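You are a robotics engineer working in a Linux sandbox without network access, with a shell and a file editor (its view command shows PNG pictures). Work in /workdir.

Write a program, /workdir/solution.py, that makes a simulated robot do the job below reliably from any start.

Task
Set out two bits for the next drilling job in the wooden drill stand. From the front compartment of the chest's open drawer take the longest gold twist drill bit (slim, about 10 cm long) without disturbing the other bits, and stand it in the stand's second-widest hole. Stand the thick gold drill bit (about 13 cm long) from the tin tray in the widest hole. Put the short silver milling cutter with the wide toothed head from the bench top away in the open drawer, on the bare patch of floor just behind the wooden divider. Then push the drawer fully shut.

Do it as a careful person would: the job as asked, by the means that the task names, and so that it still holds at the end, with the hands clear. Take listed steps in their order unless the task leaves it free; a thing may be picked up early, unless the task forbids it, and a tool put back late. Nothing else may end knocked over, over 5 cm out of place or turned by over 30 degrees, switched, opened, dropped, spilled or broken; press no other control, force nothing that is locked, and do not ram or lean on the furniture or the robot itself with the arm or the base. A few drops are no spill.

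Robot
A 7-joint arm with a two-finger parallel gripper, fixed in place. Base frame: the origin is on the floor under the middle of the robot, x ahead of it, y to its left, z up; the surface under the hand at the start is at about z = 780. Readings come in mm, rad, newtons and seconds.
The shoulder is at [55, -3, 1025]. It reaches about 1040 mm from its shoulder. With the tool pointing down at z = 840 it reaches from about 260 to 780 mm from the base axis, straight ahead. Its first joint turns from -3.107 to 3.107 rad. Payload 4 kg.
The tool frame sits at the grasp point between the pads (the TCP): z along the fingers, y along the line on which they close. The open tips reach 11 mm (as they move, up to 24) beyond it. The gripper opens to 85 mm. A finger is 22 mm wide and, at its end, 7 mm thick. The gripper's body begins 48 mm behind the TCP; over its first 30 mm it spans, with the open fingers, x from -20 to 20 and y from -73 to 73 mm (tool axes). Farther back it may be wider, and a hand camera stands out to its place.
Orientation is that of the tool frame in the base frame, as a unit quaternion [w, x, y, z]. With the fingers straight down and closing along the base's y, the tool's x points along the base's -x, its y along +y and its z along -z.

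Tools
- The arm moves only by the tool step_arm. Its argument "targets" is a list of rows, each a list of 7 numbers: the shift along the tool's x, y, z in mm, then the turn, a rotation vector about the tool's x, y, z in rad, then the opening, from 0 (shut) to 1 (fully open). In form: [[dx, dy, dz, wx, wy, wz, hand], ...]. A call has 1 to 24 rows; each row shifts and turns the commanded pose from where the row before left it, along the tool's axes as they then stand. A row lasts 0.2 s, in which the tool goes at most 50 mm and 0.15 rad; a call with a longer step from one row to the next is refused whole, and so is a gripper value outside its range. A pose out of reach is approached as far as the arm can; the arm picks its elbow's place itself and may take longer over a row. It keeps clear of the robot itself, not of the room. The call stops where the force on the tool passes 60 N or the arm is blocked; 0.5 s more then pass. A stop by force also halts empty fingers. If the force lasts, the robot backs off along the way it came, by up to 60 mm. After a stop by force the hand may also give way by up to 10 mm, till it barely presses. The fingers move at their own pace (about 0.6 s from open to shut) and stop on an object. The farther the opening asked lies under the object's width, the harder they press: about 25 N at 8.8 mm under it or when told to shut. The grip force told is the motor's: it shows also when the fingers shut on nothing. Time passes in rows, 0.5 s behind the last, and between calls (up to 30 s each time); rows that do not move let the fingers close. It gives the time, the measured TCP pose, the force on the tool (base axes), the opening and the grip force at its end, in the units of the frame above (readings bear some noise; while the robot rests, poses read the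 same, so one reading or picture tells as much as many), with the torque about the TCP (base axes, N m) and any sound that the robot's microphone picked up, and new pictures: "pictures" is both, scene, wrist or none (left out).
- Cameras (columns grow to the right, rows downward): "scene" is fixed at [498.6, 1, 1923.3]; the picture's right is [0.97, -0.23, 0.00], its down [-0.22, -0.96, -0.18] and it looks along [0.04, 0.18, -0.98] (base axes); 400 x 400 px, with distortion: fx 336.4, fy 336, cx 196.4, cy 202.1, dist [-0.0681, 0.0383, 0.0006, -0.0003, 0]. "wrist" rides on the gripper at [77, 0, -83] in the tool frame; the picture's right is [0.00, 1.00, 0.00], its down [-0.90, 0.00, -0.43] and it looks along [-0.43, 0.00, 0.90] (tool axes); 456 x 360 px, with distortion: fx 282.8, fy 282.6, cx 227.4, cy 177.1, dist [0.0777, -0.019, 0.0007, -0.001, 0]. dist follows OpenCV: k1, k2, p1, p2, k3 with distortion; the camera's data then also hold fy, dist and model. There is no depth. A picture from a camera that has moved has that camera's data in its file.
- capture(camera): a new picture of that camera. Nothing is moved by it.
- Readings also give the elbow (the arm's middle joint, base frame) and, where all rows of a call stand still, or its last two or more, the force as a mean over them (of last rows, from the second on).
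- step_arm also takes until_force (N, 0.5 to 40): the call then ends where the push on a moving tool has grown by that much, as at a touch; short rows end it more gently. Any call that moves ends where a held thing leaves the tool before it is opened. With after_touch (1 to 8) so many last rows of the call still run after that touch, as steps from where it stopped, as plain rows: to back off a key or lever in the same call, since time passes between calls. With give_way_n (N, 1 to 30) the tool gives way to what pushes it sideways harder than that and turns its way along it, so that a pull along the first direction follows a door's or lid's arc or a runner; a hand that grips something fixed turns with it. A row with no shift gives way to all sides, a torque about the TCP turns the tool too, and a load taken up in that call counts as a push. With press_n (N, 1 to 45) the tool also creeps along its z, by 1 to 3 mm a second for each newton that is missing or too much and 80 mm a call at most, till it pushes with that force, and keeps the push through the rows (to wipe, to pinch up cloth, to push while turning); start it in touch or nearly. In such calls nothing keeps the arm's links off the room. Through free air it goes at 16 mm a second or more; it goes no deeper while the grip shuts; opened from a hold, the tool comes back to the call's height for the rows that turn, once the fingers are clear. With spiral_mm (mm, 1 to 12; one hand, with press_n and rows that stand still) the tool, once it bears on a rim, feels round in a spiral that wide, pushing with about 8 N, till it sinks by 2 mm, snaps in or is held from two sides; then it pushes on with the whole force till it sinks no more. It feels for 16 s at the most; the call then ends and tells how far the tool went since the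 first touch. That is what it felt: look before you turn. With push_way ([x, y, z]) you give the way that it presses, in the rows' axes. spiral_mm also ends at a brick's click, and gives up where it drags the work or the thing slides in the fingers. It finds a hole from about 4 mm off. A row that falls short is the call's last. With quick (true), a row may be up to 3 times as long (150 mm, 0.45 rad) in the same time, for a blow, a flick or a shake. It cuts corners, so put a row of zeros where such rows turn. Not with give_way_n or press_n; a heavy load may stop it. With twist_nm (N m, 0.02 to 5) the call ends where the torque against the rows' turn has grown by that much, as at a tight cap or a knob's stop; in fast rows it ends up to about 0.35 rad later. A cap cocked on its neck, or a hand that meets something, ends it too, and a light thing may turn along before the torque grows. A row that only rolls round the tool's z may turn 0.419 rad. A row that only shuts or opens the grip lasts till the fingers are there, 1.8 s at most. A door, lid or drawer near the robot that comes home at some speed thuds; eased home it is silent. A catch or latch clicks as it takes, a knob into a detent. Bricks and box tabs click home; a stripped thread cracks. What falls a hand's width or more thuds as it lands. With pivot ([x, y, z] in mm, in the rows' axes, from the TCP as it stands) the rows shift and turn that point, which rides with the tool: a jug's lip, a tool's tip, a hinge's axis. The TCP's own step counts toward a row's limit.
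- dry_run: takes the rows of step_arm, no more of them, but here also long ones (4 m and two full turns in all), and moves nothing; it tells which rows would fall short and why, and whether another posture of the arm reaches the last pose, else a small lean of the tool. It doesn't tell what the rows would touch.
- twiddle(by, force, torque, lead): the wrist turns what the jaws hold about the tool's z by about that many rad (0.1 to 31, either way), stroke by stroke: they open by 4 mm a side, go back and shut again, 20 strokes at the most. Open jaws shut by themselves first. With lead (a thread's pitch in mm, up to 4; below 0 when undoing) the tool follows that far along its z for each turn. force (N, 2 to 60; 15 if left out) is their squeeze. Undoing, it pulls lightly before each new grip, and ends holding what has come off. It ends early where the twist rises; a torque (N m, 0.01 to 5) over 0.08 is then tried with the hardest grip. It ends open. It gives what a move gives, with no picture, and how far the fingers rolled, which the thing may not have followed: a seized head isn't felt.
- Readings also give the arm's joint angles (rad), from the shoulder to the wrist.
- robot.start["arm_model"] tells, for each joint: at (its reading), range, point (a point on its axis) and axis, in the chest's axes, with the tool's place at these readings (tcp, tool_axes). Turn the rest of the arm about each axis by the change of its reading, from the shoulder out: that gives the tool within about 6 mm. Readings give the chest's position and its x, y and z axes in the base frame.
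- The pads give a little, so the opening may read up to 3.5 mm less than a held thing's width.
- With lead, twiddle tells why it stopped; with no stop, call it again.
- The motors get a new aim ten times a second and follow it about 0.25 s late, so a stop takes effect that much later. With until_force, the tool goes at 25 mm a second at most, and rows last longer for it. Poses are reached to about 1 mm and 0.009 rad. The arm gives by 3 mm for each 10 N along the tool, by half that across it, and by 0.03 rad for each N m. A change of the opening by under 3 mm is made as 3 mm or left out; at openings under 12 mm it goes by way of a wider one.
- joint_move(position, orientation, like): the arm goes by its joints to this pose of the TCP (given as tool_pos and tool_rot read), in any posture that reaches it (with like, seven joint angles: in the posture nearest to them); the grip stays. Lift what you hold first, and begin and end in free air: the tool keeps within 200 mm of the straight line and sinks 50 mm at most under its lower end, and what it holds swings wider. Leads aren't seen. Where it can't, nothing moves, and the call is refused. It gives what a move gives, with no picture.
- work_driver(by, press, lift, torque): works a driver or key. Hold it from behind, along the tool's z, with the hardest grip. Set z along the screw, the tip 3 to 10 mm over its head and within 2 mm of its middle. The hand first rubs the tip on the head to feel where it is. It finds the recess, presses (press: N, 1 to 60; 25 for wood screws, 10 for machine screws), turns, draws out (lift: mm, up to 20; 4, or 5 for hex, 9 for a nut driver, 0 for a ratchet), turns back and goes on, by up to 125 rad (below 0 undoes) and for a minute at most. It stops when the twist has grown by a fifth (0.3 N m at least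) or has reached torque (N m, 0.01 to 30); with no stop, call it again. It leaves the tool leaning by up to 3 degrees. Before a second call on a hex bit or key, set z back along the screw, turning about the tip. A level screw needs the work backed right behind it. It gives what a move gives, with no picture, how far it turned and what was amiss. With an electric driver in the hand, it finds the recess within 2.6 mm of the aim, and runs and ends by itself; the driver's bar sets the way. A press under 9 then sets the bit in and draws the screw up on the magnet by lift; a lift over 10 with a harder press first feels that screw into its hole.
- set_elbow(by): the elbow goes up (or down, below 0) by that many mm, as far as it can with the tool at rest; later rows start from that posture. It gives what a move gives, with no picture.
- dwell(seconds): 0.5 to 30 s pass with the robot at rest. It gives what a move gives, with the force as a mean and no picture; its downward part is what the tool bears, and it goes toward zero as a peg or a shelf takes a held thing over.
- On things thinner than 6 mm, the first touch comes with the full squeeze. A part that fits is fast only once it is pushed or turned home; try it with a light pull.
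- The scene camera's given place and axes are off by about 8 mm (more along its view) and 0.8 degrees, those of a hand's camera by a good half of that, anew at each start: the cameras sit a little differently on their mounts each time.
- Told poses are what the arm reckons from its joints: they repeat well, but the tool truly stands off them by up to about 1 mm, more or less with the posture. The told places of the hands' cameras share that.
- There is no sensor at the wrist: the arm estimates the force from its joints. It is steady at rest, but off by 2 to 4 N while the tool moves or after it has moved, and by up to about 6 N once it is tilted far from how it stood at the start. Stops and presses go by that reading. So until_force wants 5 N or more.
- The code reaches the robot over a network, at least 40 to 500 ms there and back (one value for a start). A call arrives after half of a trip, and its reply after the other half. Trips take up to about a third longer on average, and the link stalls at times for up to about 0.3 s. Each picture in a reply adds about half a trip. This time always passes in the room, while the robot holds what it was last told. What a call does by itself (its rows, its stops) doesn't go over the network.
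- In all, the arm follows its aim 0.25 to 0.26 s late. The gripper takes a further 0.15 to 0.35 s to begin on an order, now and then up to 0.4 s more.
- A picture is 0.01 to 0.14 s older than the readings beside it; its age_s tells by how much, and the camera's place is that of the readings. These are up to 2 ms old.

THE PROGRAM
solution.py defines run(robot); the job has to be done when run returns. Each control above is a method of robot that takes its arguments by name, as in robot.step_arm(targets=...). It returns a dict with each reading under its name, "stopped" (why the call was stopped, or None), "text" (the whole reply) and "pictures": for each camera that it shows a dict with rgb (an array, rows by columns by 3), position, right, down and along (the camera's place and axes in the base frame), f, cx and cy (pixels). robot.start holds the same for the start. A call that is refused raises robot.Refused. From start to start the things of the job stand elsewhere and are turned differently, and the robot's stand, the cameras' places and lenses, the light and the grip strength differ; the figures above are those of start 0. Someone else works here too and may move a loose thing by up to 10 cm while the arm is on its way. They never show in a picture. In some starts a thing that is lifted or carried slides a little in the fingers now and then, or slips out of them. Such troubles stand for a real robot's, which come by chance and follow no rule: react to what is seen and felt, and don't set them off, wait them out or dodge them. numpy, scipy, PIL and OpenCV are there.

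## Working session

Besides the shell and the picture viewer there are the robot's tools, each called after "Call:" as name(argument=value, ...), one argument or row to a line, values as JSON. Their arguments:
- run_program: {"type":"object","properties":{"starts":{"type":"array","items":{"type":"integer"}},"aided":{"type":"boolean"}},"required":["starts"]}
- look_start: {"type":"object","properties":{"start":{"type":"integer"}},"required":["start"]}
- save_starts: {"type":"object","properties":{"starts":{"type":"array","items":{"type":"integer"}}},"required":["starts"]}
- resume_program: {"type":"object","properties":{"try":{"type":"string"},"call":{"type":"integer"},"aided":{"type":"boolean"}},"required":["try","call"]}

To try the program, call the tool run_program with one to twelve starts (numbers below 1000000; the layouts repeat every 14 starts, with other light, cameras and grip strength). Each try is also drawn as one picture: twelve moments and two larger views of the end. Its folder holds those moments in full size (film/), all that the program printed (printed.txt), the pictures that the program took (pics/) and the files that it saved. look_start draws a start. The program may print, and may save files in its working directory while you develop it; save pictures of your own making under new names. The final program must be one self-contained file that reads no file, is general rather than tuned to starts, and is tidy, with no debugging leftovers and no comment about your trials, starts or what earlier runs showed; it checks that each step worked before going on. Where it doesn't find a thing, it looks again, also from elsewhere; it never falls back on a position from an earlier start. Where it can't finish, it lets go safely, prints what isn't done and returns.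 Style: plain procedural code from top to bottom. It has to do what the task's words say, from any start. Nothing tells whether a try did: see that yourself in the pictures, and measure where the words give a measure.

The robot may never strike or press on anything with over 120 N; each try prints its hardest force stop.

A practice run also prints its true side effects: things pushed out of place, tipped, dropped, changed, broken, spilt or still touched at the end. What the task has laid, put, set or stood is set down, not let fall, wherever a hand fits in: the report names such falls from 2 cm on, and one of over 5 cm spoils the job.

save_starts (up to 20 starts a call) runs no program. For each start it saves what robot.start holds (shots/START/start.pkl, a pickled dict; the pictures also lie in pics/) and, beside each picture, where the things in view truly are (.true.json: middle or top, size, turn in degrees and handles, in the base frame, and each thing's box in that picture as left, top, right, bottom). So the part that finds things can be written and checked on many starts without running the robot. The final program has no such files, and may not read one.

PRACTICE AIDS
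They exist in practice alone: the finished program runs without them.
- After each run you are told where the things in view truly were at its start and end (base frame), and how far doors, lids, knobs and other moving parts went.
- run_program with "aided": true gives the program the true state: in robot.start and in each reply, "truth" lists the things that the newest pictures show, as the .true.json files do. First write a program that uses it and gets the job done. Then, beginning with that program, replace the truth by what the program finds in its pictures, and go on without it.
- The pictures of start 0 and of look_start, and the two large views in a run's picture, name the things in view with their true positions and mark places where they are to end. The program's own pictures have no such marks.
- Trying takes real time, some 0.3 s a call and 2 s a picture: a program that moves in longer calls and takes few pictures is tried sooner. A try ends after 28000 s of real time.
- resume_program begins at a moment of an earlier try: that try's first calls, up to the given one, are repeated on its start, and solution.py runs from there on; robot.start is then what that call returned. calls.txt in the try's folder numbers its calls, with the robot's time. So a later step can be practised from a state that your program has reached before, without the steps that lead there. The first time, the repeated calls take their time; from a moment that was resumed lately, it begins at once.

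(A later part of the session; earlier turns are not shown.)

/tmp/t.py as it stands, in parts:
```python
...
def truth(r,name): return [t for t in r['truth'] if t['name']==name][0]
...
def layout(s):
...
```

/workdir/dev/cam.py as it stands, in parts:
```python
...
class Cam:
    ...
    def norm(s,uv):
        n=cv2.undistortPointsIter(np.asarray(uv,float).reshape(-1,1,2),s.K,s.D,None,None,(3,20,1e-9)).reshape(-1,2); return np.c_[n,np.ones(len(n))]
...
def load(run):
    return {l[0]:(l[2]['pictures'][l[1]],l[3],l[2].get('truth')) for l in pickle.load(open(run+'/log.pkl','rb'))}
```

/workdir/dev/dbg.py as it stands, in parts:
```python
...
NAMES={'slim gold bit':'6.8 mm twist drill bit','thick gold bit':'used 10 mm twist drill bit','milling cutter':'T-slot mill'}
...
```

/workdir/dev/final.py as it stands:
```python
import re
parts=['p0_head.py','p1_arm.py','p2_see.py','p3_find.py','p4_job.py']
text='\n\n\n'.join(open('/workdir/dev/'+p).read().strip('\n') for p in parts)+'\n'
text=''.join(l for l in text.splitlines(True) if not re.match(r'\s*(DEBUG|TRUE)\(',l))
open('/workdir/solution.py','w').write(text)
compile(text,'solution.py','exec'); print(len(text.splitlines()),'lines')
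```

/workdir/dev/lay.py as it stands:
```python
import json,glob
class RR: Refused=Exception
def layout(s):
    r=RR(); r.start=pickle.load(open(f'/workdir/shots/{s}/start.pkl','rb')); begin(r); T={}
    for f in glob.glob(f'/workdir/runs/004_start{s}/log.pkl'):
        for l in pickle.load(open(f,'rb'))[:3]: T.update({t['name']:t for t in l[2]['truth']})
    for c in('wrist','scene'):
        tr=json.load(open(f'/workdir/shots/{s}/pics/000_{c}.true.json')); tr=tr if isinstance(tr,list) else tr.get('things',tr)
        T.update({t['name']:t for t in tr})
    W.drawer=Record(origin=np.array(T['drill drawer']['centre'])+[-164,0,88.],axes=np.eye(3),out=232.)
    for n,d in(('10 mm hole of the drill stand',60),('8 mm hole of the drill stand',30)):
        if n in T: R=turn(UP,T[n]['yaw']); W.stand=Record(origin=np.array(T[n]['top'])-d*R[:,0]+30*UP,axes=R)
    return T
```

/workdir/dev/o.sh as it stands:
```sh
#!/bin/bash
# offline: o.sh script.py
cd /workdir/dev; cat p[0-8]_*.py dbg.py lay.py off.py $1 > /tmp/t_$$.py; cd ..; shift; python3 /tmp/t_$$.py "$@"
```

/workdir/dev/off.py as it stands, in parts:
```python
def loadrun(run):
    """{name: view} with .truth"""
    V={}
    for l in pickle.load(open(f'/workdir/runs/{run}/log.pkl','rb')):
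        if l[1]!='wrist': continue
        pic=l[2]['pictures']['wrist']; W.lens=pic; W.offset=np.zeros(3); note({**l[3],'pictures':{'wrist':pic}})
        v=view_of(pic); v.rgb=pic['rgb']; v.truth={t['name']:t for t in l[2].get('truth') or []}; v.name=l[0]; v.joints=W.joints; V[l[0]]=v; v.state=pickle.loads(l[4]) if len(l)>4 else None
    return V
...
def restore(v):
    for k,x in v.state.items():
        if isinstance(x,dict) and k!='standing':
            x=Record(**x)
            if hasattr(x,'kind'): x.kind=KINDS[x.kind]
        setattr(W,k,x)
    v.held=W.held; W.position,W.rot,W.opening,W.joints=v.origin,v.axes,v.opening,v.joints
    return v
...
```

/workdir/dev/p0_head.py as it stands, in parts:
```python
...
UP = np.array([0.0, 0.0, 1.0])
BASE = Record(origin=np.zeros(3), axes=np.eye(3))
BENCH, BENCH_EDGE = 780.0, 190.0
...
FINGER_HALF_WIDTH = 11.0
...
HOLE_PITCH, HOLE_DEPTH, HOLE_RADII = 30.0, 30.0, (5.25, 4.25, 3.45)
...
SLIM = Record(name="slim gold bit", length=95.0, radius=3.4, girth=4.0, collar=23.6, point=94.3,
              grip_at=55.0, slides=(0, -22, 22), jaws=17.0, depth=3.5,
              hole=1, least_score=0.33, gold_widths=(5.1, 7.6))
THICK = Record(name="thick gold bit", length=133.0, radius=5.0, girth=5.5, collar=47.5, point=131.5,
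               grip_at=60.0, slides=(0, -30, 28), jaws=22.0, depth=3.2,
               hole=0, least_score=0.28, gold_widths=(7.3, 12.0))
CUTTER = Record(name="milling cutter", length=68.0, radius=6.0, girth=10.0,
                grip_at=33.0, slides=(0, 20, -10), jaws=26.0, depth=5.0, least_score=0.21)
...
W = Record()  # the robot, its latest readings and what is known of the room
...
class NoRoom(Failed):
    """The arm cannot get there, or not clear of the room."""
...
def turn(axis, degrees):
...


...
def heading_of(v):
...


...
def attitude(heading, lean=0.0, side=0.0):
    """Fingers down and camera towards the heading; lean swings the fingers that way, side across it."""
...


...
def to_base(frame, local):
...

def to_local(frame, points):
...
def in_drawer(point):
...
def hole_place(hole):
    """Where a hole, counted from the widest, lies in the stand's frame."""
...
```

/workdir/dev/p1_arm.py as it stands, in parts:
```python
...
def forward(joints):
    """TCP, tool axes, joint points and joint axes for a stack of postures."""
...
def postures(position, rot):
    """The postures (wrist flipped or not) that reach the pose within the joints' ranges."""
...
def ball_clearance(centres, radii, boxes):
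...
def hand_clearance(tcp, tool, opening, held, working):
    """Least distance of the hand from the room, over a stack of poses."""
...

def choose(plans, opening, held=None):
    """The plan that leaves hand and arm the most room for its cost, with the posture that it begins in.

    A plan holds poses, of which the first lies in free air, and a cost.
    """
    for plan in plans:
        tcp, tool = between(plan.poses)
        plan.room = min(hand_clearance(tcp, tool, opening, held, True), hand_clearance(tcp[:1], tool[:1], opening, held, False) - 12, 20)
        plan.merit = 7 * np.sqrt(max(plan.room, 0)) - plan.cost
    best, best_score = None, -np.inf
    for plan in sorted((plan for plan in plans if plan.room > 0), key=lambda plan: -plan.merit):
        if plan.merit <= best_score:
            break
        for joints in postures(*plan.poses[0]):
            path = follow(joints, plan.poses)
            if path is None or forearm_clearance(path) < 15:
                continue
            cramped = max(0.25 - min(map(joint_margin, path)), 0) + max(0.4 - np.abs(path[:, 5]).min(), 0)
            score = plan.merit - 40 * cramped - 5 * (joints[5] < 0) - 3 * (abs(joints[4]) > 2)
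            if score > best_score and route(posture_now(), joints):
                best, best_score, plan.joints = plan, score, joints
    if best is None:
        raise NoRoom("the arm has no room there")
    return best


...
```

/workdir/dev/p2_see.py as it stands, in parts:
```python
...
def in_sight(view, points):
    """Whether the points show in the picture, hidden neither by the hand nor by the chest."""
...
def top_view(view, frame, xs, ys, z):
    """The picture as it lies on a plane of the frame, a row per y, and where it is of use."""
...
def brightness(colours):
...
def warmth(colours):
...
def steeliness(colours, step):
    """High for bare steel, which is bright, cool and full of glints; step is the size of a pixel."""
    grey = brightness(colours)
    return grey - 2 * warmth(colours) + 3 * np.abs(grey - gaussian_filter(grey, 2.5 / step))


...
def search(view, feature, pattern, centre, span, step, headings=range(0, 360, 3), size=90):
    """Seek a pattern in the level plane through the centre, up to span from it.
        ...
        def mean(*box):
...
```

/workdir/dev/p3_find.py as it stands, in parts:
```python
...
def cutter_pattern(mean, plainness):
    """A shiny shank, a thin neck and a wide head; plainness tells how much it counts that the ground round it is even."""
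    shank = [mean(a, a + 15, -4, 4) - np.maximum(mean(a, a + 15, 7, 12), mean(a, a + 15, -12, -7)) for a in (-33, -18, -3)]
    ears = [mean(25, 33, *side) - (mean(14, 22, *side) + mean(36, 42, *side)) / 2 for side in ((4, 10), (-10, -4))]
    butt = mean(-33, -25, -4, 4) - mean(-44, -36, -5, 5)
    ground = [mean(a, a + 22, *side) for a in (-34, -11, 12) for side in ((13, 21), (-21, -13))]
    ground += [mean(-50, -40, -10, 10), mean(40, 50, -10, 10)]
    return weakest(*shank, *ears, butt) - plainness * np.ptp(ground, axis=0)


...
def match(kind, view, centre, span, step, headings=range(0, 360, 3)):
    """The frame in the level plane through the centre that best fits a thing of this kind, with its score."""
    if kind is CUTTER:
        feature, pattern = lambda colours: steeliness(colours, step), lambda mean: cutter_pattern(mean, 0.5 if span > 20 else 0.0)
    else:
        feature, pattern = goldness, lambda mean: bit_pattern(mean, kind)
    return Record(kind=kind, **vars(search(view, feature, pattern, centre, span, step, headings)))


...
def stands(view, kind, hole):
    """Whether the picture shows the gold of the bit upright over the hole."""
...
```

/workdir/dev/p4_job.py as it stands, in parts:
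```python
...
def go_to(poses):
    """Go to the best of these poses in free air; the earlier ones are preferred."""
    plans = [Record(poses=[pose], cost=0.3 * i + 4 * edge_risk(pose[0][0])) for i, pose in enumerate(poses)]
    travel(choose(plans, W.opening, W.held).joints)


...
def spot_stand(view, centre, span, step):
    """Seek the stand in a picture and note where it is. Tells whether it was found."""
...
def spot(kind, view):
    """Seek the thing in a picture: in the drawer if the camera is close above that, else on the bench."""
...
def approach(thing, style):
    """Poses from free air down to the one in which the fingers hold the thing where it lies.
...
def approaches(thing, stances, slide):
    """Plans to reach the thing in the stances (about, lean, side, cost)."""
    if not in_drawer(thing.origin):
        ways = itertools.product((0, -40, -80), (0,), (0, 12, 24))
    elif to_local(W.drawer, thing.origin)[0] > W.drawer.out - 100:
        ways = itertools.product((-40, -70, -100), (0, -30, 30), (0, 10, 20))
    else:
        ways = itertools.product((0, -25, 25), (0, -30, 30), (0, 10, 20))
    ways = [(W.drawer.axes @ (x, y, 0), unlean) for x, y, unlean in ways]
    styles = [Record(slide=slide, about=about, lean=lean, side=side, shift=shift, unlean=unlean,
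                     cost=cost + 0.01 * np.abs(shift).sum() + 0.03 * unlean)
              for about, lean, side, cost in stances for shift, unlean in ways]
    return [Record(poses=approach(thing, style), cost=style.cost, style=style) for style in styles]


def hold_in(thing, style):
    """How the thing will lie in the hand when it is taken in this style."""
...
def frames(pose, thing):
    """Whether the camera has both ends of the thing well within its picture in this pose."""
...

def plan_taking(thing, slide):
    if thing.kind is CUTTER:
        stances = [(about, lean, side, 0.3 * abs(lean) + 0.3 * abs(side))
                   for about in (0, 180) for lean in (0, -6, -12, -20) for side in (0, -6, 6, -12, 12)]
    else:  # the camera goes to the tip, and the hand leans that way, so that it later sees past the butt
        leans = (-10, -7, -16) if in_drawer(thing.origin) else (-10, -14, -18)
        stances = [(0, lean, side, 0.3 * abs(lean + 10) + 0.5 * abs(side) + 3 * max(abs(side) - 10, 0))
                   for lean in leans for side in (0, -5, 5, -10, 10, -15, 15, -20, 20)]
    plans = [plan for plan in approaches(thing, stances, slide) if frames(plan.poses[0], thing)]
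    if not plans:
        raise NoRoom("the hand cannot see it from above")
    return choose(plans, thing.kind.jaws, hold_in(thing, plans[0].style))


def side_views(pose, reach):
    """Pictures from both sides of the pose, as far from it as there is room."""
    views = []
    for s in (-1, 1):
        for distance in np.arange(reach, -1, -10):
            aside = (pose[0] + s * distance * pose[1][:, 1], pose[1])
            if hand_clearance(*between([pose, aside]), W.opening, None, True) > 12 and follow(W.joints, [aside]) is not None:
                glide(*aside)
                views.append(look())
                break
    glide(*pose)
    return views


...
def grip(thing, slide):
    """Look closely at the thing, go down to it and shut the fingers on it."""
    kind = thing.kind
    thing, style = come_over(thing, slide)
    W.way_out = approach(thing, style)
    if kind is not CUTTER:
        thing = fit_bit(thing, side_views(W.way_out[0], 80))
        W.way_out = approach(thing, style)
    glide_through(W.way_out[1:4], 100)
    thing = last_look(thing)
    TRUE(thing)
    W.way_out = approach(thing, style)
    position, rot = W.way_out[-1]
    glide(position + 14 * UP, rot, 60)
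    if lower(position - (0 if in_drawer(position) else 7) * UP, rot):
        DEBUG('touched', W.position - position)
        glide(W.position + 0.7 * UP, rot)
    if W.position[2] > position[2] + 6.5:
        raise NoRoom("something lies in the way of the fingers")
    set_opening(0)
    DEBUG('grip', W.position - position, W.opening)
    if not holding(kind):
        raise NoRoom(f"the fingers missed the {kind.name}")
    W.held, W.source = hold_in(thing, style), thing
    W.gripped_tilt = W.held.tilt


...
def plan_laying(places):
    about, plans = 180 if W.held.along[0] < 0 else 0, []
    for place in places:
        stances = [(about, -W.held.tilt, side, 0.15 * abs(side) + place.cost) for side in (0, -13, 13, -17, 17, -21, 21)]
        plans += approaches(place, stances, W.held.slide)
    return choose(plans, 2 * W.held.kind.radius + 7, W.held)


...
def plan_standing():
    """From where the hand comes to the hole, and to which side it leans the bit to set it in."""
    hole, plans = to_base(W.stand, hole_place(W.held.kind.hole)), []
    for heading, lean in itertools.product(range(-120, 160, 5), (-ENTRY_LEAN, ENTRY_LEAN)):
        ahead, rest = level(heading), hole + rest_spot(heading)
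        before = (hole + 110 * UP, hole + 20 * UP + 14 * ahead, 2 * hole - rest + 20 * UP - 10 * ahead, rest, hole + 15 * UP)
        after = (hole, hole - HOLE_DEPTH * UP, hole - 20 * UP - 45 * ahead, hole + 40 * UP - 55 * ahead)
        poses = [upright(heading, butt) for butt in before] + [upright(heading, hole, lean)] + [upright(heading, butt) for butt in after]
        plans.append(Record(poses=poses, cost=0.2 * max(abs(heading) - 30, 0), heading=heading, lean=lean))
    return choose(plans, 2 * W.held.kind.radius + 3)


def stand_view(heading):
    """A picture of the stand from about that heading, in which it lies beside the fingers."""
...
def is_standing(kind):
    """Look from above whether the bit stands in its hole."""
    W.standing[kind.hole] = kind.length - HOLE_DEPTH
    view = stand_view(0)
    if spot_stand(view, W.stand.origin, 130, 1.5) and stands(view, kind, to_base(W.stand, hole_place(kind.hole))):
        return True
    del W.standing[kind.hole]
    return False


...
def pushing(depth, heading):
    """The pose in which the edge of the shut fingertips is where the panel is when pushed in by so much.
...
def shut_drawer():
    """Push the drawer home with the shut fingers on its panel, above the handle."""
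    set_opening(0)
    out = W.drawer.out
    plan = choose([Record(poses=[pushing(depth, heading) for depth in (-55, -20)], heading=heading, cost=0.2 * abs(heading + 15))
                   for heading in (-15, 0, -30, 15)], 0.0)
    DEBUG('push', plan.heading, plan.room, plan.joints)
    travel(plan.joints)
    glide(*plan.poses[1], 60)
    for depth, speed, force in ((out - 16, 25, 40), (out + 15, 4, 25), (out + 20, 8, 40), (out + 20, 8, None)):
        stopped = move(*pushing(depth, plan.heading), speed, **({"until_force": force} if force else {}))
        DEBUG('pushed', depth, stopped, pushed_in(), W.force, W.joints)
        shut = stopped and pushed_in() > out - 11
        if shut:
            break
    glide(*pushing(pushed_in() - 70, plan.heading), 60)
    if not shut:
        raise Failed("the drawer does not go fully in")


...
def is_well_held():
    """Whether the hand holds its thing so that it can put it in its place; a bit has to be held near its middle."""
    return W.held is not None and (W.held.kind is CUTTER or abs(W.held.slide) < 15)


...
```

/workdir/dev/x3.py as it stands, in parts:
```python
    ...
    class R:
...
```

```bash
cd /workdir; cat > dev/t25.py <<'E'
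import os
DEBUG=lambda *a:None
kind=CUTTER; D=[d for d in pickle.load(open('/tmp/cut.pkl','rb'))]; HOME={}
for run in sorted(os.listdir('runs')):
    if not run.startswith(('024','027','029','03','040')) or not os.path.exists(f'runs/{run}/log.pkl'): continue
    s=int(run.split('start')[1]); layout(0); V=loadrun(run); restore(list(V.values())[-1])
    for v in V.values():
        if NAMES[kind.name] in v.truth: HOME.setdefault(s%14,v.truth[NAMES[kind.name]])
    if run[:3]<='030' or s%14 not in HOME: continue
    aided=any(v.truth for v in V.values()); seen_stand=0
    for n,v in V.items():
        if not any(x in n for x in ('low_view','come_over','last_look')): continue
        t=v.truth.get(NAMES[kind.name]) if aided else HOME[s%14]
        if not t or t['centre'][2]>792 or t['centre'][2]<785 or v.state['held']: continue
        c=np.array(t['centre']); f=Record(origin=c,axes=turn(UP,t['yaw']))
        step = 1.25 if 'view' in n else 1.0 if 'come' in n else .6
        if np.linalg.norm((v.origin-c)[:2])<(400 if 'view' in n else 130) and (in_sight(v,to_base(f,[(x,y,0) for x in(-38,38) for y in(-10,10)])).all() or 'last' in n):
            g=np.arange(-int(112/step),int(112/step)+1)*step
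            D.append((n[3:5],run,n,step,t['yaw'],*top_view(v,Record(origin=c,axes=BASE.axes),g,g,0.0)))
pickle.dump(D,open('/tmp/cut2.pkl','wb')); import collections; print(collections.Counter(d[0] for d in D))
E
time dev/o.sh dev/../t25.py 2>&1 | tail -3 || true
```

```text
cat: dev/../t25.py: No such file or directory
real	0m0.415s
user	0m0.522s
sys	0m0.040s
```

```bash
cd /workdir; time dev/o.sh t25.py 2>&1 | tail -3
cat > dev/t26.py <<'E'
import sys
D=pickle.load(open('/tmp/cut2.pkl','rb'))
def scores(feature,pattern):
    global top_view; S=[]
    for label,run,n,step,h,col,us in D:
        k=(len(us)-1)//2; size=56; half=int(10/step); border=int(size/step)+1; a=k-half-border; b=k+half+border+1
        top_view=lambda *x:(col[a:b,a:b],us[a:b,a:b])
        S.append(search(None,lambda c:feature(c,step),pattern,np.zeros(3),10,step,h+np.arange(-9,10,3),size).score)
    return np.array(S)
lab=np.array([d[0] for d in D]); 
def rep(S,name):
    print(name,*['%s %s'%(l,' '.join('%.2f'%x for x in sorted(S[lab==l],reverse=l=='false')[:5]))+' (med %.2f) |'%np.median(S[lab==l]) for l in ('lo','co','false')])
def feat(wg,K,wc,sig=2.5,cap=9):
    def f(c,step):
        g=brightness(c); return wg*g+K*np.abs(g-gaussian_filter(g,sig/step)).clip(0,cap)-wc*warmth(c)
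    return f
def gradf(wg,K,wc,cap=9):
    def f(c,step):
        g=brightness(c); return wg*g+K*np.sqrt(np.hypot(*np.gradient(g,step)).clip(0,cap))-wc*warmth(c)
    return f
if sys.argv[1]=='a':
    S=scores(steeliness,lambda m:cutter_pattern(m,.5)); rep(S,'now')
    for l in('co','lo'): print([(D[i][1][:13],D[i][2][:5],round(S[i],2)) for i in np.argsort(S) if lab[i]==l][:7])
    print([(D[i][1][:13],D[i][2][:5],round(S[i],2)) for i in np.argsort(-S) if lab[i]=='false'][:7])
    for p in ((1,3,2,1.5),(1,4,3,1.5),(.7,5,3,1.5),(1,5,4,1.5,.15),(1,3,4),(.5,4,2,1.2,.12)): rep(scores(feat(*p),lambda m:cutter_pattern(m,.5)),p)
    for p in ((1,2,2),(.5,2,2),(.5,3,3,.08)): rep(scores(gradf(*p),lambda m:cutter_pattern(m,.5)),('g',p))
E
time dev/o.sh t26.py a
```

```text
Counter({'false': 188, 'lo': 119, 'be': 80, 'co': 59, 'la': 53})
now lo -0.07 0.07 0.10 0.16 0.20 (med 0.51) | co 0.15 0.17 0.26 0.32 0.33 (med 0.51) | false 0.20 0.18 0.17 0.17 0.16 (med -0.01) |
[('040_start5', '46_co', np.float64(0.15)), ('040_start5', '44_co', np.float64(0.17)), ('030_start105', '26_co', np.float64(0.26)), ('029_start6', '24_co', np.float64(0.32)), ('032_start203', '24_co', np.float64(0.33)), ('030_start102', '36_co', np.float64(0.35)), ('029_start12', '24_co', np.float64(0.35))]
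[('040_start3', '37_lo', np.float64(-0.07)), ('040_start3', '36_lo', np.float64(0.07)), ('040_start3', '29_lo', np.float64(0.1)), ('040_start5', '42_lo', np.float64(0.16)), ('040_start3', '28_lo', np.float64(0.2)), ('040_start5', '43_lo', np.float64(0.22)), ('040_start3', '27_lo', np.float64(0.23))]
[('030_start102', '28_lo', np.float64(0.2)), ('027_start12', '12_lo', np.float64(0.18)), ('027_start11', '06_lo', np.float64(0.17)), ('024_start2', '23_lo', np.float64(0.17)), ('027_start13', '12_lo', np.float64(0.16)), ('027_start7', '12_lo', np.float64(0.16)), ('027_start12', '00_be', np.float64(0.16))]
(1, 3, 2, 1.5) lo 0.08 0.16 0.17 0.20 0.22 (med 0.45) | co 0.15 0.15 0.20 0.28 0.30 (med 0.47) | false 0.17 0.16 0.15 0.15 0.14 (med -0.00) |
(1, 4, 3, 1.5) lo 0.03 0.13 0.14 0.16 0.20 (med 0.53) | co 0.20 0.22 0.26 0.31 0.32 (med 0.56) | false 0.18 0.18 0.17 0.16 0.16 (med -0.03) |
(0.7, 5, 3, 1.5) lo -0.10 -0.06 -0.05 0.09 0.11 (med 0.47) | co 0.25 0.25 0.26 0.27 0.28 (med 0.50) | false 0.18 0.17 0.17 0.15 0.15 (med -0.05) |
(1, 5, 4, 1.5, 0.15) lo 0.01 0.07 0.11 0.11 0.17 (med 0.56) | co 0.23 0.26 0.29 0.32 0.33 (med 0.60) | false 0.23 0.20 0.19 0.18 0.17 (med -0.05) |
(1, 3, 4) lo -0.11 -0.01 -0.01 0.11 0.14 (med 0.55) | co 0.18 0.23 0.29 0.31 0.32 (med 0.55) | false 0.23 0.22 0.21 0.20 0.19 (med -0.04) |
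(0.5, 4, 2, 1.2, 0.12) lo 0.00 0.02 0.04 0.08 0.11 (med 0.31) | co 0.16 0.17 0.17 0.17 0.19 (med 0.33) | false 0.12 0.11 0.10 0.10 0.09 (med -0.03) |
('g', (1, 2, 2)) lo 0.05 0.16 0.18 0.21 0.22 (med 0.59) | co 0.26 0.26 0.28 0.31 0.36 (med 0.58) | false 0.20 0.16 0.15 0.15 0.15 (med -0.02) |
('g', (0.5, 2, 2)) lo -0.16 -0.09 -0.07 -0.02 0.01 (med 0.36) | co 0.15 0.19 0.19 0.20 0.22 (med 0.37) | false 0.08 0.07 0.07 0.07 0.07 (med -0.05) |
('g', (0.5, 3, 3, 0.08)) lo -0.17 -0.05 -0.04 -0.04 0.04 (med 0.36) | co 0.12 0.13 0.14 0.15 0.16 (med 0.33) | false 0.11 0.09 0.07 0.07 0.07 (med -0.08) |
real	0m10.182s
user	0m8.762s
sys	0m1.512s

real	0m13.114s
user	0m13.065s
sys	0m0.252s
```

```bash
cd /workdir; cat >> dev/t26.py <<'E'
def pat(gw=.5,w=.7,sw=4,flank=(7,12),avg=0):
    def p(mean):
        a0,a1=flank
        shank = [mean(a, a + 15, -sw, sw) - (np.maximum if not avg else lambda x,y:(x+y)/2)(mean(a, a + 15, a0, a1), mean(a, a + 15, -a1, -a0)) for a in (-33, -18, -3)]
        ears = [mean(25, 33, *side) - (mean(14, 22, *side) + mean(36, 42, *side)) / 2 for side in ((4, 10), (-10, -4))]
        butt = mean(-33, -25, -sw, sw) - mean(-44, -36, -5, 5)
        ground = [mean(a, a + 22, *side) for a in (-34, -11, 12) for side in ((13, 21), (-21, -13))]
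        ground += [mean(-50, -40, -10, 10), mean(40, 50, -10, 10)]
        cues=[*shank,*ears,butt]
        return w*np.minimum.reduce(cues)+(1-w)*sum(cues)/len(cues)-gw*np.ptp(ground,axis=0)
    return p
if sys.argv[1]=='b':
    for fp in ((1,2,2),(1,2.5,2),(1,2,3),(1,2,1),(1,3,2)): 
        for pp in ((.5,.7),(.35,.7),(.5,.7,5),(.5,.7,4,(8,14)),(.5,.5),(.5,.7,5,(8,14),1)): rep(scores(gradf(*fp),pat(*pp)),(fp,pp))
E
dev/o.sh t26.py b | sed 's/(med/(/g'
```

```text
((1, 2, 2), (0.5, 0.7)) lo 0.05 0.16 0.18 0.21 0.22 ( 0.59) | co 0.26 0.26 0.28 0.31 0.36 ( 0.58) | false 0.20 0.16 0.15 0.15 0.15 ( -0.02) |
((1, 2, 2), (0.35, 0.7)) lo 0.17 0.23 0.25 0.27 0.30 ( 0.60) | co 0.28 0.28 0.30 0.33 0.38 ( 0.59) | false 0.24 0.21 0.20 0.20 0.20 ( 0.05) |
((1, 2, 2), (0.5, 0.7, 5)) lo 0.04 0.15 0.18 0.20 0.24 ( 0.57) | co 0.25 0.25 0.26 0.30 0.35 ( 0.57) | false 0.13 0.12 0.12 0.12 0.12 ( -0.04) |
((1, 2, 2), (0.5, 0.7, 4, (8, 14))) lo 0.02 0.10 0.10 0.19 0.19 ( 0.58) | co 0.26 0.27 0.28 0.31 0.37 ( 0.57) | false 0.19 0.18 0.16 0.16 0.15 ( -0.00) |
((1, 2, 2), (0.5, 0.5)) lo 0.09 0.19 0.21 0.26 0.29 ( 0.62) | co 0.30 0.33 0.33 0.35 0.41 ( 0.61) | false 0.23 0.23 0.22 0.20 0.20 ( 0.01) |
((1, 2, 2), (0.5, 0.7, 5, (8, 14), 1)) lo 0.03 0.10 0.11 0.19 0.20 ( 0.58) | co 0.25 0.26 0.27 0.30 0.36 ( 0.58) | false 0.19 0.18 0.17 0.15 0.15 ( 0.01) |
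((1, 2.5, 2), (0.5, 0.7)) lo -0.04 0.10 0.13 0.21 0.22 ( 0.62) | co 0.29 0.33 0.33 0.33 0.36 ( 0.63) | false 0.21 0.17 0.16 0.15 0.14 ( -0.04) |
((1, 2.5, 2), (0.35, 0.7)) lo 0.09 0.23 0.25 0.26 0.26 ( 0.64) | co 0.31 0.35 0.35 0.35 0.39 ( 0.65) | false 0.26 0.20 0.19 0.19 0.19 ( 0.04) |
((1, 2.5, 2), (0.5, 0.7, 5)) lo -0.05 0.10 0.13 0.22 0.22 ( 0.61) | co 0.27 0.31 0.32 0.32 0.38 ( 0.63) | false 0.14 0.13 0.13 0.12 0.12 ( -0.06) |
((1, 2.5, 2), (0.5, 0.7, 4, (8, 14))) lo -0.04 0.05 0.06 0.14 0.17 ( 0.61) | co 0.29 0.32 0.33 0.33 0.38 ( 0.63) | false 0.19 0.19 0.18 0.17 0.16 ( -0.01) |
((1, 2.5, 2), (0.5, 0.5)) lo 0.00 0.14 0.16 0.26 0.26 ( 0.66) | co 0.33 0.37 0.39 0.40 0.40 ( 0.67) | false 0.25 0.23 0.23 0.21 0.21 ( 0.01) |
((1, 2.5, 2), (0.5, 0.7, 5, (8, 14), 1)) lo -0.02 0.06 0.06 0.15 0.17 ( 0.62) | co 0.28 0.32 0.32 0.33 0.40 ( 0.63) | false 0.20 0.18 0.16 0.15 0.15 ( 0.00) |
((1, 2, 3), (0.5, 0.7)) lo 0.00 0.08 0.11 0.16 0.20 ( 0.61) | co 0.27 0.27 0.29 0.32 0.35 ( 0.60) | false 0.21 0.19 0.19 0.17 0.16 ( -0.02) |
((1, 2, 3), (0.35, 0.7)) lo 0.12 0.19 0.20 0.24 0.26 ( 0.63) | co 0.29 0.29 0.30 0.34 0.37 ( 0.63) | false 0.26 0.25 0.23 0.21 0.21 ( 0.04) |
((1, 2, 3), (0.5, 0.7, 5)) lo -0.00 0.08 0.11 0.18 0.19 ( 0.59) | co 0.24 0.26 0.27 0.30 0.34 ( 0.55) | false 0.18 0.14 0.13 0.13 0.13 ( -0.05) |
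((1, 2, 3), (0.5, 0.7, 4, (8, 14))) lo -0.02 0.05 0.06 0.13 0.15 ( 0.60) | co 0.27 0.27 0.29 0.31 0.35 ( 0.60) | false 0.21 0.20 0.19 0.17 0.17 ( -0.01) |
((1, 2, 3), (0.5, 0.5)) lo 0.04 0.12 0.15 0.21 0.25 ( 0.64) | co 0.30 0.33 0.35 0.35 0.40 ( 0.64) | false 0.25 0.24 0.24 0.24 0.22 ( 0.00) |
((1, 2, 3), (0.5, 0.7, 5, (8, 14), 1)) lo -0.03 0.03 0.04 0.13 0.16 ( 0.61) | co 0.26 0.27 0.28 0.31 0.35 ( 0.58) | false 0.21 0.19 0.17 0.16 0.15 ( 0.01) |
((1, 2, 1), (0.5, 0.7)) lo 0.08 0.19 0.20 0.21 0.26 ( 0.55) | co 0.26 0.26 0.27 0.30 0.33 ( 0.54) | false 0.16 0.15 0.15 0.14 0.13 ( -0.01) |
((1, 2, 1), (0.35, 0.7)) lo 0.18 0.23 0.29 0.29 0.29 ( 0.57) | co 0.27 0.29 0.29 0.32 0.34 ( 0.57) | false 0.21 0.20 0.19 0.19 0.18 ( 0.06) |
((1, 2, 1), (0.5, 0.7, 5)) lo 0.07 0.18 0.19 0.21 0.26 ( 0.54) | co 0.24 0.25 0.25 0.29 0.31 ( 0.55) | false 0.12 0.12 0.11 0.11 0.10 ( -0.03) |
((1, 2, 1), (0.5, 0.7, 4, (8, 14))) lo 0.05 0.13 0.15 0.21 0.23 ( 0.54) | co 0.26 0.26 0.27 0.30 0.33 ( 0.55) | false 0.17 0.16 0.16 0.15 0.15 ( 0.00) |
((1, 2, 1), (0.5, 0.5)) lo 0.11 0.22 0.24 0.27 0.29 ( 0.58) | co 0.29 0.31 0.32 0.35 0.38 ( 0.57) | false 0.21 0.20 0.20 0.19 0.18 ( 0.03) |
((1, 2, 1), (0.5, 0.7, 5, (8, 14), 1)) lo 0.07 0.14 0.14 0.20 0.22 ( 0.55) | co 0.25 0.26 0.26 0.29 0.32 ( 0.55) | false 0.18 0.18 0.18 0.17 0.16 ( 0.02) |
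((1, 3, 2), (0.5, 0.7)) lo -0.13 0.03 0.07 0.16 0.18 ( 0.65) | co 0.32 0.32 0.34 0.38 0.38 ( 0.65) | false 0.20 0.16 0.16 0.15 0.14 ( -0.06) |
((1, 3, 2), (0.35, 0.7)) lo 0.01 0.18 0.21 0.23 0.28 ( 0.68) | co 0.34 0.36 0.37 0.40 0.40 ( 0.67) | false 0.25 0.20 0.20 0.19 0.18 ( 0.03) |
((1, 3, 2), (0.5, 0.7, 5)) lo -0.11 0.04 0.07 0.17 0.19 ( 0.64) | co 0.31 0.33 0.33 0.37 0.37 ( 0.63) | false 0.15 0.13 0.12 0.12 0.11 ( -0.08) |
((1, 3, 2), (0.5, 0.7, 4, (8, 14))) lo -0.08 -0.00 0.02 0.09 0.15 ( 0.65) | co 0.32 0.34 0.34 0.38 0.38 ( 0.62) | false 0.18 0.18 0.17 0.17 0.17 ( -0.03) |
((1, 3, 2), (0.5, 0.5)) lo -0.08 0.09 0.12 0.21 0.23 ( 0.69) | co 0.36 0.36 0.38 0.44 0.44 ( 0.69) | false 0.25 0.24 0.23 0.22 0.21 ( -0.00) |
((1, 3, 2), (0.5, 0.7, 5, (8, 14), 1)) lo -0.07 0.00 0.03 0.11 0.14 ( 0.66) | co 0.31 0.35 0.37 0.37 0.41 ( 0.63) | false 0.21 0.19 0.18 0.17 0.17 ( -0.00) |
```

```bash
cd /workdir; python3 - <<'E'
def sub(f,a,b):
    s=open(f).read(); assert s.count(a)==1,(f,a,s.count(a)); open(f,'w').write(s.replace(a,b))
sub('dev/p2_see.py',"return grey - 2 * warmth(colours) + 3 * np.abs(grey - gaussian_filter(grey, 2.5 / step))","return grey - 1.5 * warmth(colours) + 2.5 * np.sqrt(np.hypot(*np.gradient(grey, step)))")
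sub('dev/p3_find.py',"shank = [mean(a, a + 15, -4, 4)","shank = [mean(a, a + 15, -5, 5)")
sub('dev/p3_find.py',"butt = mean(-33, -25, -4, 4)","butt = mean(-33, -25, -5, 5)")
sub('dev/p3_find.py',"0.5 if span > 20 else 0.0","0.45 if span > 20 else 0.0")
E
cat > dev/t27.py <<'E'
import os,sys
DEBUG=lambda *a:None
kind=CUTTER; R=[]; F=[]
runs=[r for r in sorted(os.listdir('runs')) if r.startswith(('027','029','030','032','035','036','040')) and os.path.exists(f'runs/{r}/log.pkl')][int(sys.argv[1])::2]
HOME={s:layout(s).get(NAMES[kind.name]) for s in range(14)}
for run in runs:
    s=int(run.split('start')[1]); layout(0); V=loadrun(run); restore(list(V.values())[-1]); aided=any(v.truth for v in V.values())
    for n,v in V.items():
        if not any(x in n for x in ('low_view','come_over','last_look')) or v.state['held']: continue
        t=v.truth.get(NAMES[kind.name]) if aided else HOME[s%14]
        if not aided and not t: continue
        c=np.array(t['centre']) if t else np.zeros(3); f=Record(origin=c,axes=turn(UP,t['yaw'] if t else 0))
        if 'low' in n: m=match(kind,v,np.array([v.origin[0]+60,v.origin[1],788.]),225,1.25)
        elif np.linalg.norm((v.origin-c)[:2])>130 or c[2]>792 or abs(v.opening-26)>2: continue
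        elif 'come' in n: m=match(kind,v,c,130,1.0)
        else: m=match(kind,v,c,12,.6,t['yaw']+np.arange(-12,13,2))
        e=to_local(f,m.origin); a=heading_of(f.axes.T@m.axes[:,0])
        if np.linalg.norm(e)<15 and abs(a)<20: R.append((n[3:5],round(m.score,2),*e[:2].round(1),round(a),run[:13],n[:2]))
        elif in_sight(v, to_base(m, [(x, 0, 0) for x in (-30, 0, 30)])).all(): F.append((round(m.score,2),run[:13],n[:5],m.origin[:2].round().tolist(),round(np.linalg.norm(e)),round(a)))
for l in('lo','co','la'):
    r=sorted(x for x in R if x[0]==l); A=np.array([x[1:5] for x in r]); print(l,len(r),[x[1] for x in r[:6]],'mean',A.mean(0),'sd',A.std(0),'max',np.abs(A).max(0))
print(len(F),sorted(F)[::-1][:6])
E
(dev/o.sh t27.py 0 > /tmp/a0 2>&1 &  dev/o.sh t27.py 1 > /tmp/a1 2>&1; wait); cat /tmp/a0 /tmp/a1 | sed 's/np.float64//g'
```

```text
lo 52 [0.15, 0.16, 0.16, 0.23, 0.24, 0.24] mean [0.58 0.7  0.48 0.02] sd [0.23 2.35 1.6  3.03] max [1.02 6.9  3.2  8.  ]
co 26 [0.35, 0.39, 0.4, 0.41, 0.41, 0.46] mean [ 0.64 -0.44 -0.18  1.62] sd [0.18 2.31 1.15 2.62] max [1.03 5.   3.1  8.  ]
la 20 [0.4, 0.42, 0.44, 0.47, 0.49, 0.49] mean [ 0.61 -0.42  0.39  0.5 ] sd [0.16 5.54 1.32 2.27] max [0.96 7.2  3.   6.  ]
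39 [(0.15, '030_start102', '26_lo', [492.0, -283.0], 451, -136), (0.15, '027_start6', '07_lo', [154.0, 279.0], 311, -109), (0.13, '040_start7', '21_lo', [447.0, 333.0], 294, -94), (0.13, '040_start3', '38_lo', [498.0, -245.0], 437, 58), (0.12, '030_start102', '28_lo', [498.0, -297.0], 466, -127), (0.12, '027_start11', '12_lo', [548.0, -336.0], 426, -122)]
lo 57 [0.08, 0.08, 0.24, 0.29, 0.32, 0.32] mean [ 0.56 -0.17 -0.3   0.39] sd [0.18 2.3  1.43 2.12] max [1.04 6.3  3.   5.  ]
co 22 [0.28, 0.32, 0.33, 0.41, 0.43, 0.47] mean [ 0.58 -1.39 -0.26  0.  ] sd [0.18 2.98 1.5  2.41] max [0.9 5.9 3.1 7. ]
la 20 [0.37, 0.39, 0.4, 0.41, 0.42, 0.44] mean [ 0.57 -1.67  0.13  0.7 ] sd [0.17 5.44 1.1  1.58] max [ 0.93 10.8   2.    4.  ]
63 [(0.29, '035_start7', '44_lo', [328.0, 488.0], 983, 168), (0.2, '035_start1', '37_lo', [302.0, -57.0], 262, -72), (0.18, '035_start7', '76_lo', [328.0, 487.0], 983, 171), (0.17, '040_start5', '55_lo', [341.0, 539.0], 389, 113), (0.16, '035_start7', '41_lo', [332.0, 485.0], 983, 177), (0.16, '035_start1', '55_lo', [498.0, -233.0], 446, 94)]
```

```bash
cd /workdir; python3 - <<'E'
def sub(f,a,b):
    s=open(f).read(); assert s.count(a)==1,(f,a,s.count(a)); open(f,'w').write(s.replace(a,b))
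f='dev/p1_arm.py'
sub(f,"def choose(plans, opening, held=None):","def choose(plans, opening):")
sub(f,"A plan holds poses, of which the first lies in free air, and a cost.","A plan has poses, of which the first lies in free air, what is held in them, and a cost.")
sub(f,"""        plan.room = min(hand_clearance(tcp, tool, opening, held, True), hand_clearance(tcp[:1], tool[:1], opening, held, False) - 12, 20)
""","""        plan.room = min(hand_clearance(tcp, tool, opening, plan.held, True),
                        hand_clearance(tcp[:1], tool[:1], opening, plan.held, False) - 12, 20)
""")
f='dev/p4_job.py'
sub(f,"Record(poses=[pose], cost=0.3 * i","Record(poses=[pose], held=W.held, cost=0.3 * i")
sub(f,"choose(plans, W.opening, W.held)","choose(plans, W.opening)")
sub(f,"Record(poses=approach(thing, style), cost=style.cost, style=style)","Record(poses=approach(thing, style), held=hold_in(thing, style), cost=style.cost, style=style)")
sub(f,"itertools.product((0, -40, -80), (0,), (0, 12, 24))","itertools.product((0, -40, -80, -120), (0,), (0, 12, 24))")
sub(f,"choose(plans, 2 * W.held.kind.radius + 7, W.held)","choose(plans, 2 * W.held.kind.radius + 7)")
sub(f,"Record(poses=poses, cost=0.2 * max(","Record(poses=poses, held=None, cost=0.2 * max(")
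sub(f,"""    plan = choose([Record(poses=[pushing(depth, heading) for depth in (-55, -20)], heading=heading, cost=0.2 * abs(heading + 15))
                   for heading in (-15, 0, -30, 15)], 0.0)
""","""    plan = choose([Record(poses=[pushing(-55, heading), pushing(-20, heading)], held=None, cost=0.2 * abs(heading + 15),
                          heading=heading) for heading in (-15, 0, -30, 15)], 0.0)
""")
s=open(f).read()
a=s.index("def plan_taking(thing, slide):"); b=s.index("def side_views(")
s=s[:a]+'''def usual_stances(thing):
    """The stances that give a hold from which the thing can go straight to its place."""
    if thing.kind is CUTTER:
        return [(about, lean, side, 0.3 * abs(lean) + 0.3 * abs(side))
                for about in (0, 180) for lean in (0, -6, -12, -20) for side in (0, -6, 6, -12, 12)]
    # The camera goes to the tip, and the hand leans that way, so that it later sees past the butt.
    # On the flat bench, a hand that leans far to the side does not get both fingers down to the bit.
    leans, most = ((-10, -7, -16), 20) if in_drawer(thing.origin) else ((-10, -14, -18), 2 * thing.kind.radius)
    return [(0, lean, side, 0.3 * abs(lean + 10) + 0.5 * abs(side) + 3 * max(abs(side) - 10, 0))
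            for lean in leans for side in (0, -5, 5, -10, 10, -15, 15, -20, 20) if abs(side) <= most]


def plan_taking(thing, slide):
    """How to take the thing: in a usual stance, or else in any that gets it out of a tight spot."""
    others = [(about, lean, side, 0.4 * abs(lean) + 0.8 * abs(side))
              for about in (0, 180) for lean in (0, -10, 10, -20, 20, -32, 32) for side in (0, -6, 6)]
    for stances in (usual_stances(thing), others):
        try:
            return choose([plan for plan in approaches(thing, stances, slide) if frames(plan.poses[0], thing)], thing.kind.jaws)
        except NoRoom:
            continue
    raise NoRoom(f"the hand has no room at the {thing.kind.name}")


'''+s[b:]
open(f,'w').write(s)
sub(f,"    if W.position[2] > position[2] + 6.5:\n","    if W.position[2] > position[2] + 4.5 + np.abs(rot[2, :2]) @ (FINGER_HALF_WIDTH, kind.jaws / 2 + 7):\n")
sub(f,'''    """Whether the hand holds its thing so that it can put it in its place; a bit has to be held near its middle."""
    return W.held is not None and (W.held.kind is CUTTER or abs(W.held.slide) < 15)
''','''    """Whether the hand holds its thing so that it can put it in its place: a bit near its middle, tip to the camera."""
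    held = W.held
    return held is not None and (held.kind is CUTTER or abs(held.slide) < 15 and held.tilt > 0 and held.along[0] > 0)
''')
sub(f,'''    """Look from above whether the bit stands in its hole."""
    W.standing[kind.hole] = kind.length - HOLE_DEPTH
    view = stand_view(0)
    if spot_stand(view, W.stand.origin, 130, 1.5) and stands(view, kind, to_base(W.stand, hole_place(kind.hole))):
        return True
    del W.standing[kind.hole]
    return False
''','''    """Look from two sides whether the bit stands in its hole."""
    W.standing[kind.hole] = kind.length - HOLE_DEPTH
    for heading in (0, 60):
        view = stand_view(heading)
        if not (spot_stand(view, W.stand.origin, 130, 1.5) and stands(view, kind, to_base(W.stand, hole_place(kind.hole)))):
            del W.standing[kind.hole]
            return False
    return True
''')
E
cat > dev/t28.py <<'E'
import sys,collections
DEBUG=lambda *a:None
rng=np.random.default_rng(int(sys.argv[1])); C=collections.Counter(); t0=time.time()
for i in range(45):
    s=int(rng.integers(14)); layout(s); W.stand=W.stand or Record(origin=W.drawer.origin*[0,1,0]+[380,250,820],axes=np.eye(3)); kind=(SLIM,THICK,CUTTER)[i%3]
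    W.lens=pickle.load(open('/workdir/shots/0/start.pkl','rb'))['pictures']['wrist']
    q=postures(np.array([380.0,150.0,1330.0]),attitude(0,35))[0]; tcp,tool,_,_=forward(q); W.joints,W.position,W.rot,W.opening=q,tcp[0],tool[0],kind.jaws
    p=to_base(W.drawer,(rng.uniform(-200,90),rng.uniform(-330,330),0)); p[2]=BENCH+kind.radius; h=rng.uniform(-180,180)
    th=Record(kind=kind,origin=p,axes=turn(UP,h))
    if ball_clearance(to_base(th,[(x,0,0) for x in np.linspace(-.5,.5,9)*kind.length]),kind.radius,[(W.stand,(-75,-25,-40),(75,25,0))])<0: continue
    res='none'
    for sl in kind.slides:
        try: pl=plan_taking(th,sl)
        except NoRoom: continue
        W.held=pl.held; res='direct' if is_well_held() else 'aside'
        if res=='aside':
            place=np.array([W.drawer.origin[0]-80,W.drawer.origin[1]-280,BENCH+kind.radius])
            try: plan_laying([Record(kind=kind, origin=place, axes=turn(UP, hh), cost=0.0) for hh in (0,-45,45,-90,90)])
            except NoRoom: res='nolay'
        W.held=None; break
    C[kind.name[:5],res]+=1
    if res in('none','nolay'): print(res,kind.name,to_local(W.drawer,p)[:2].round(),round(h),'stand',to_local(W.stand,p)[:2].round())
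print(sorted(C.items()),time.time()-t0)
E
(dev/o.sh t28.py 0 > /tmp/a0 2>&1 &  dev/o.sh t28.py 1 > /tmp/a1 2>&1; wait); cat /tmp/a0 /tmp/a1 | sed 's/np.float64//g'
```

```text
none thick gold bit [ 73. -89.] -142 stand [ 35. 370.]
none milling cutter [ 69. -39.] 164 stand [269. 176.]
none thick gold bit [ 75. -26.] 93 stand [-203.  263.]
none thick gold bit [ 38. -13.] -96 stand [-175.  238.]
[(('milli', 'direct'), 12), (('milli', 'none'), 1), (('slim ', 'aside'), 2), (('slim ', 'direct'), 11), (('thick', 'direct'), 9), (('thick', 'none'), 3)] 31.80310869216919
none milling cutter [81. 11.] -138 stand [239. 176.]
none milling cutter [-129.  177.] -104 stand [-96.  34.]
none milling cutter [52. 87.] 112 stand [-165.  137.]
[(('milli', 'direct'), 11), (('milli', 'none'), 3), (('slim ', 'aside'), 3), (('slim ', 'direct'), 10), (('thick', 'aside'), 3), (('thick', 'direct'), 10)] 45.20144605636597
```

```bash
cd /workdir; dev/build.sh p0_head.py p1_arm.py p2_see.py p3_find.py p4_job.py dbg.py x3.py
```

```text
1669 ../solution.py
```

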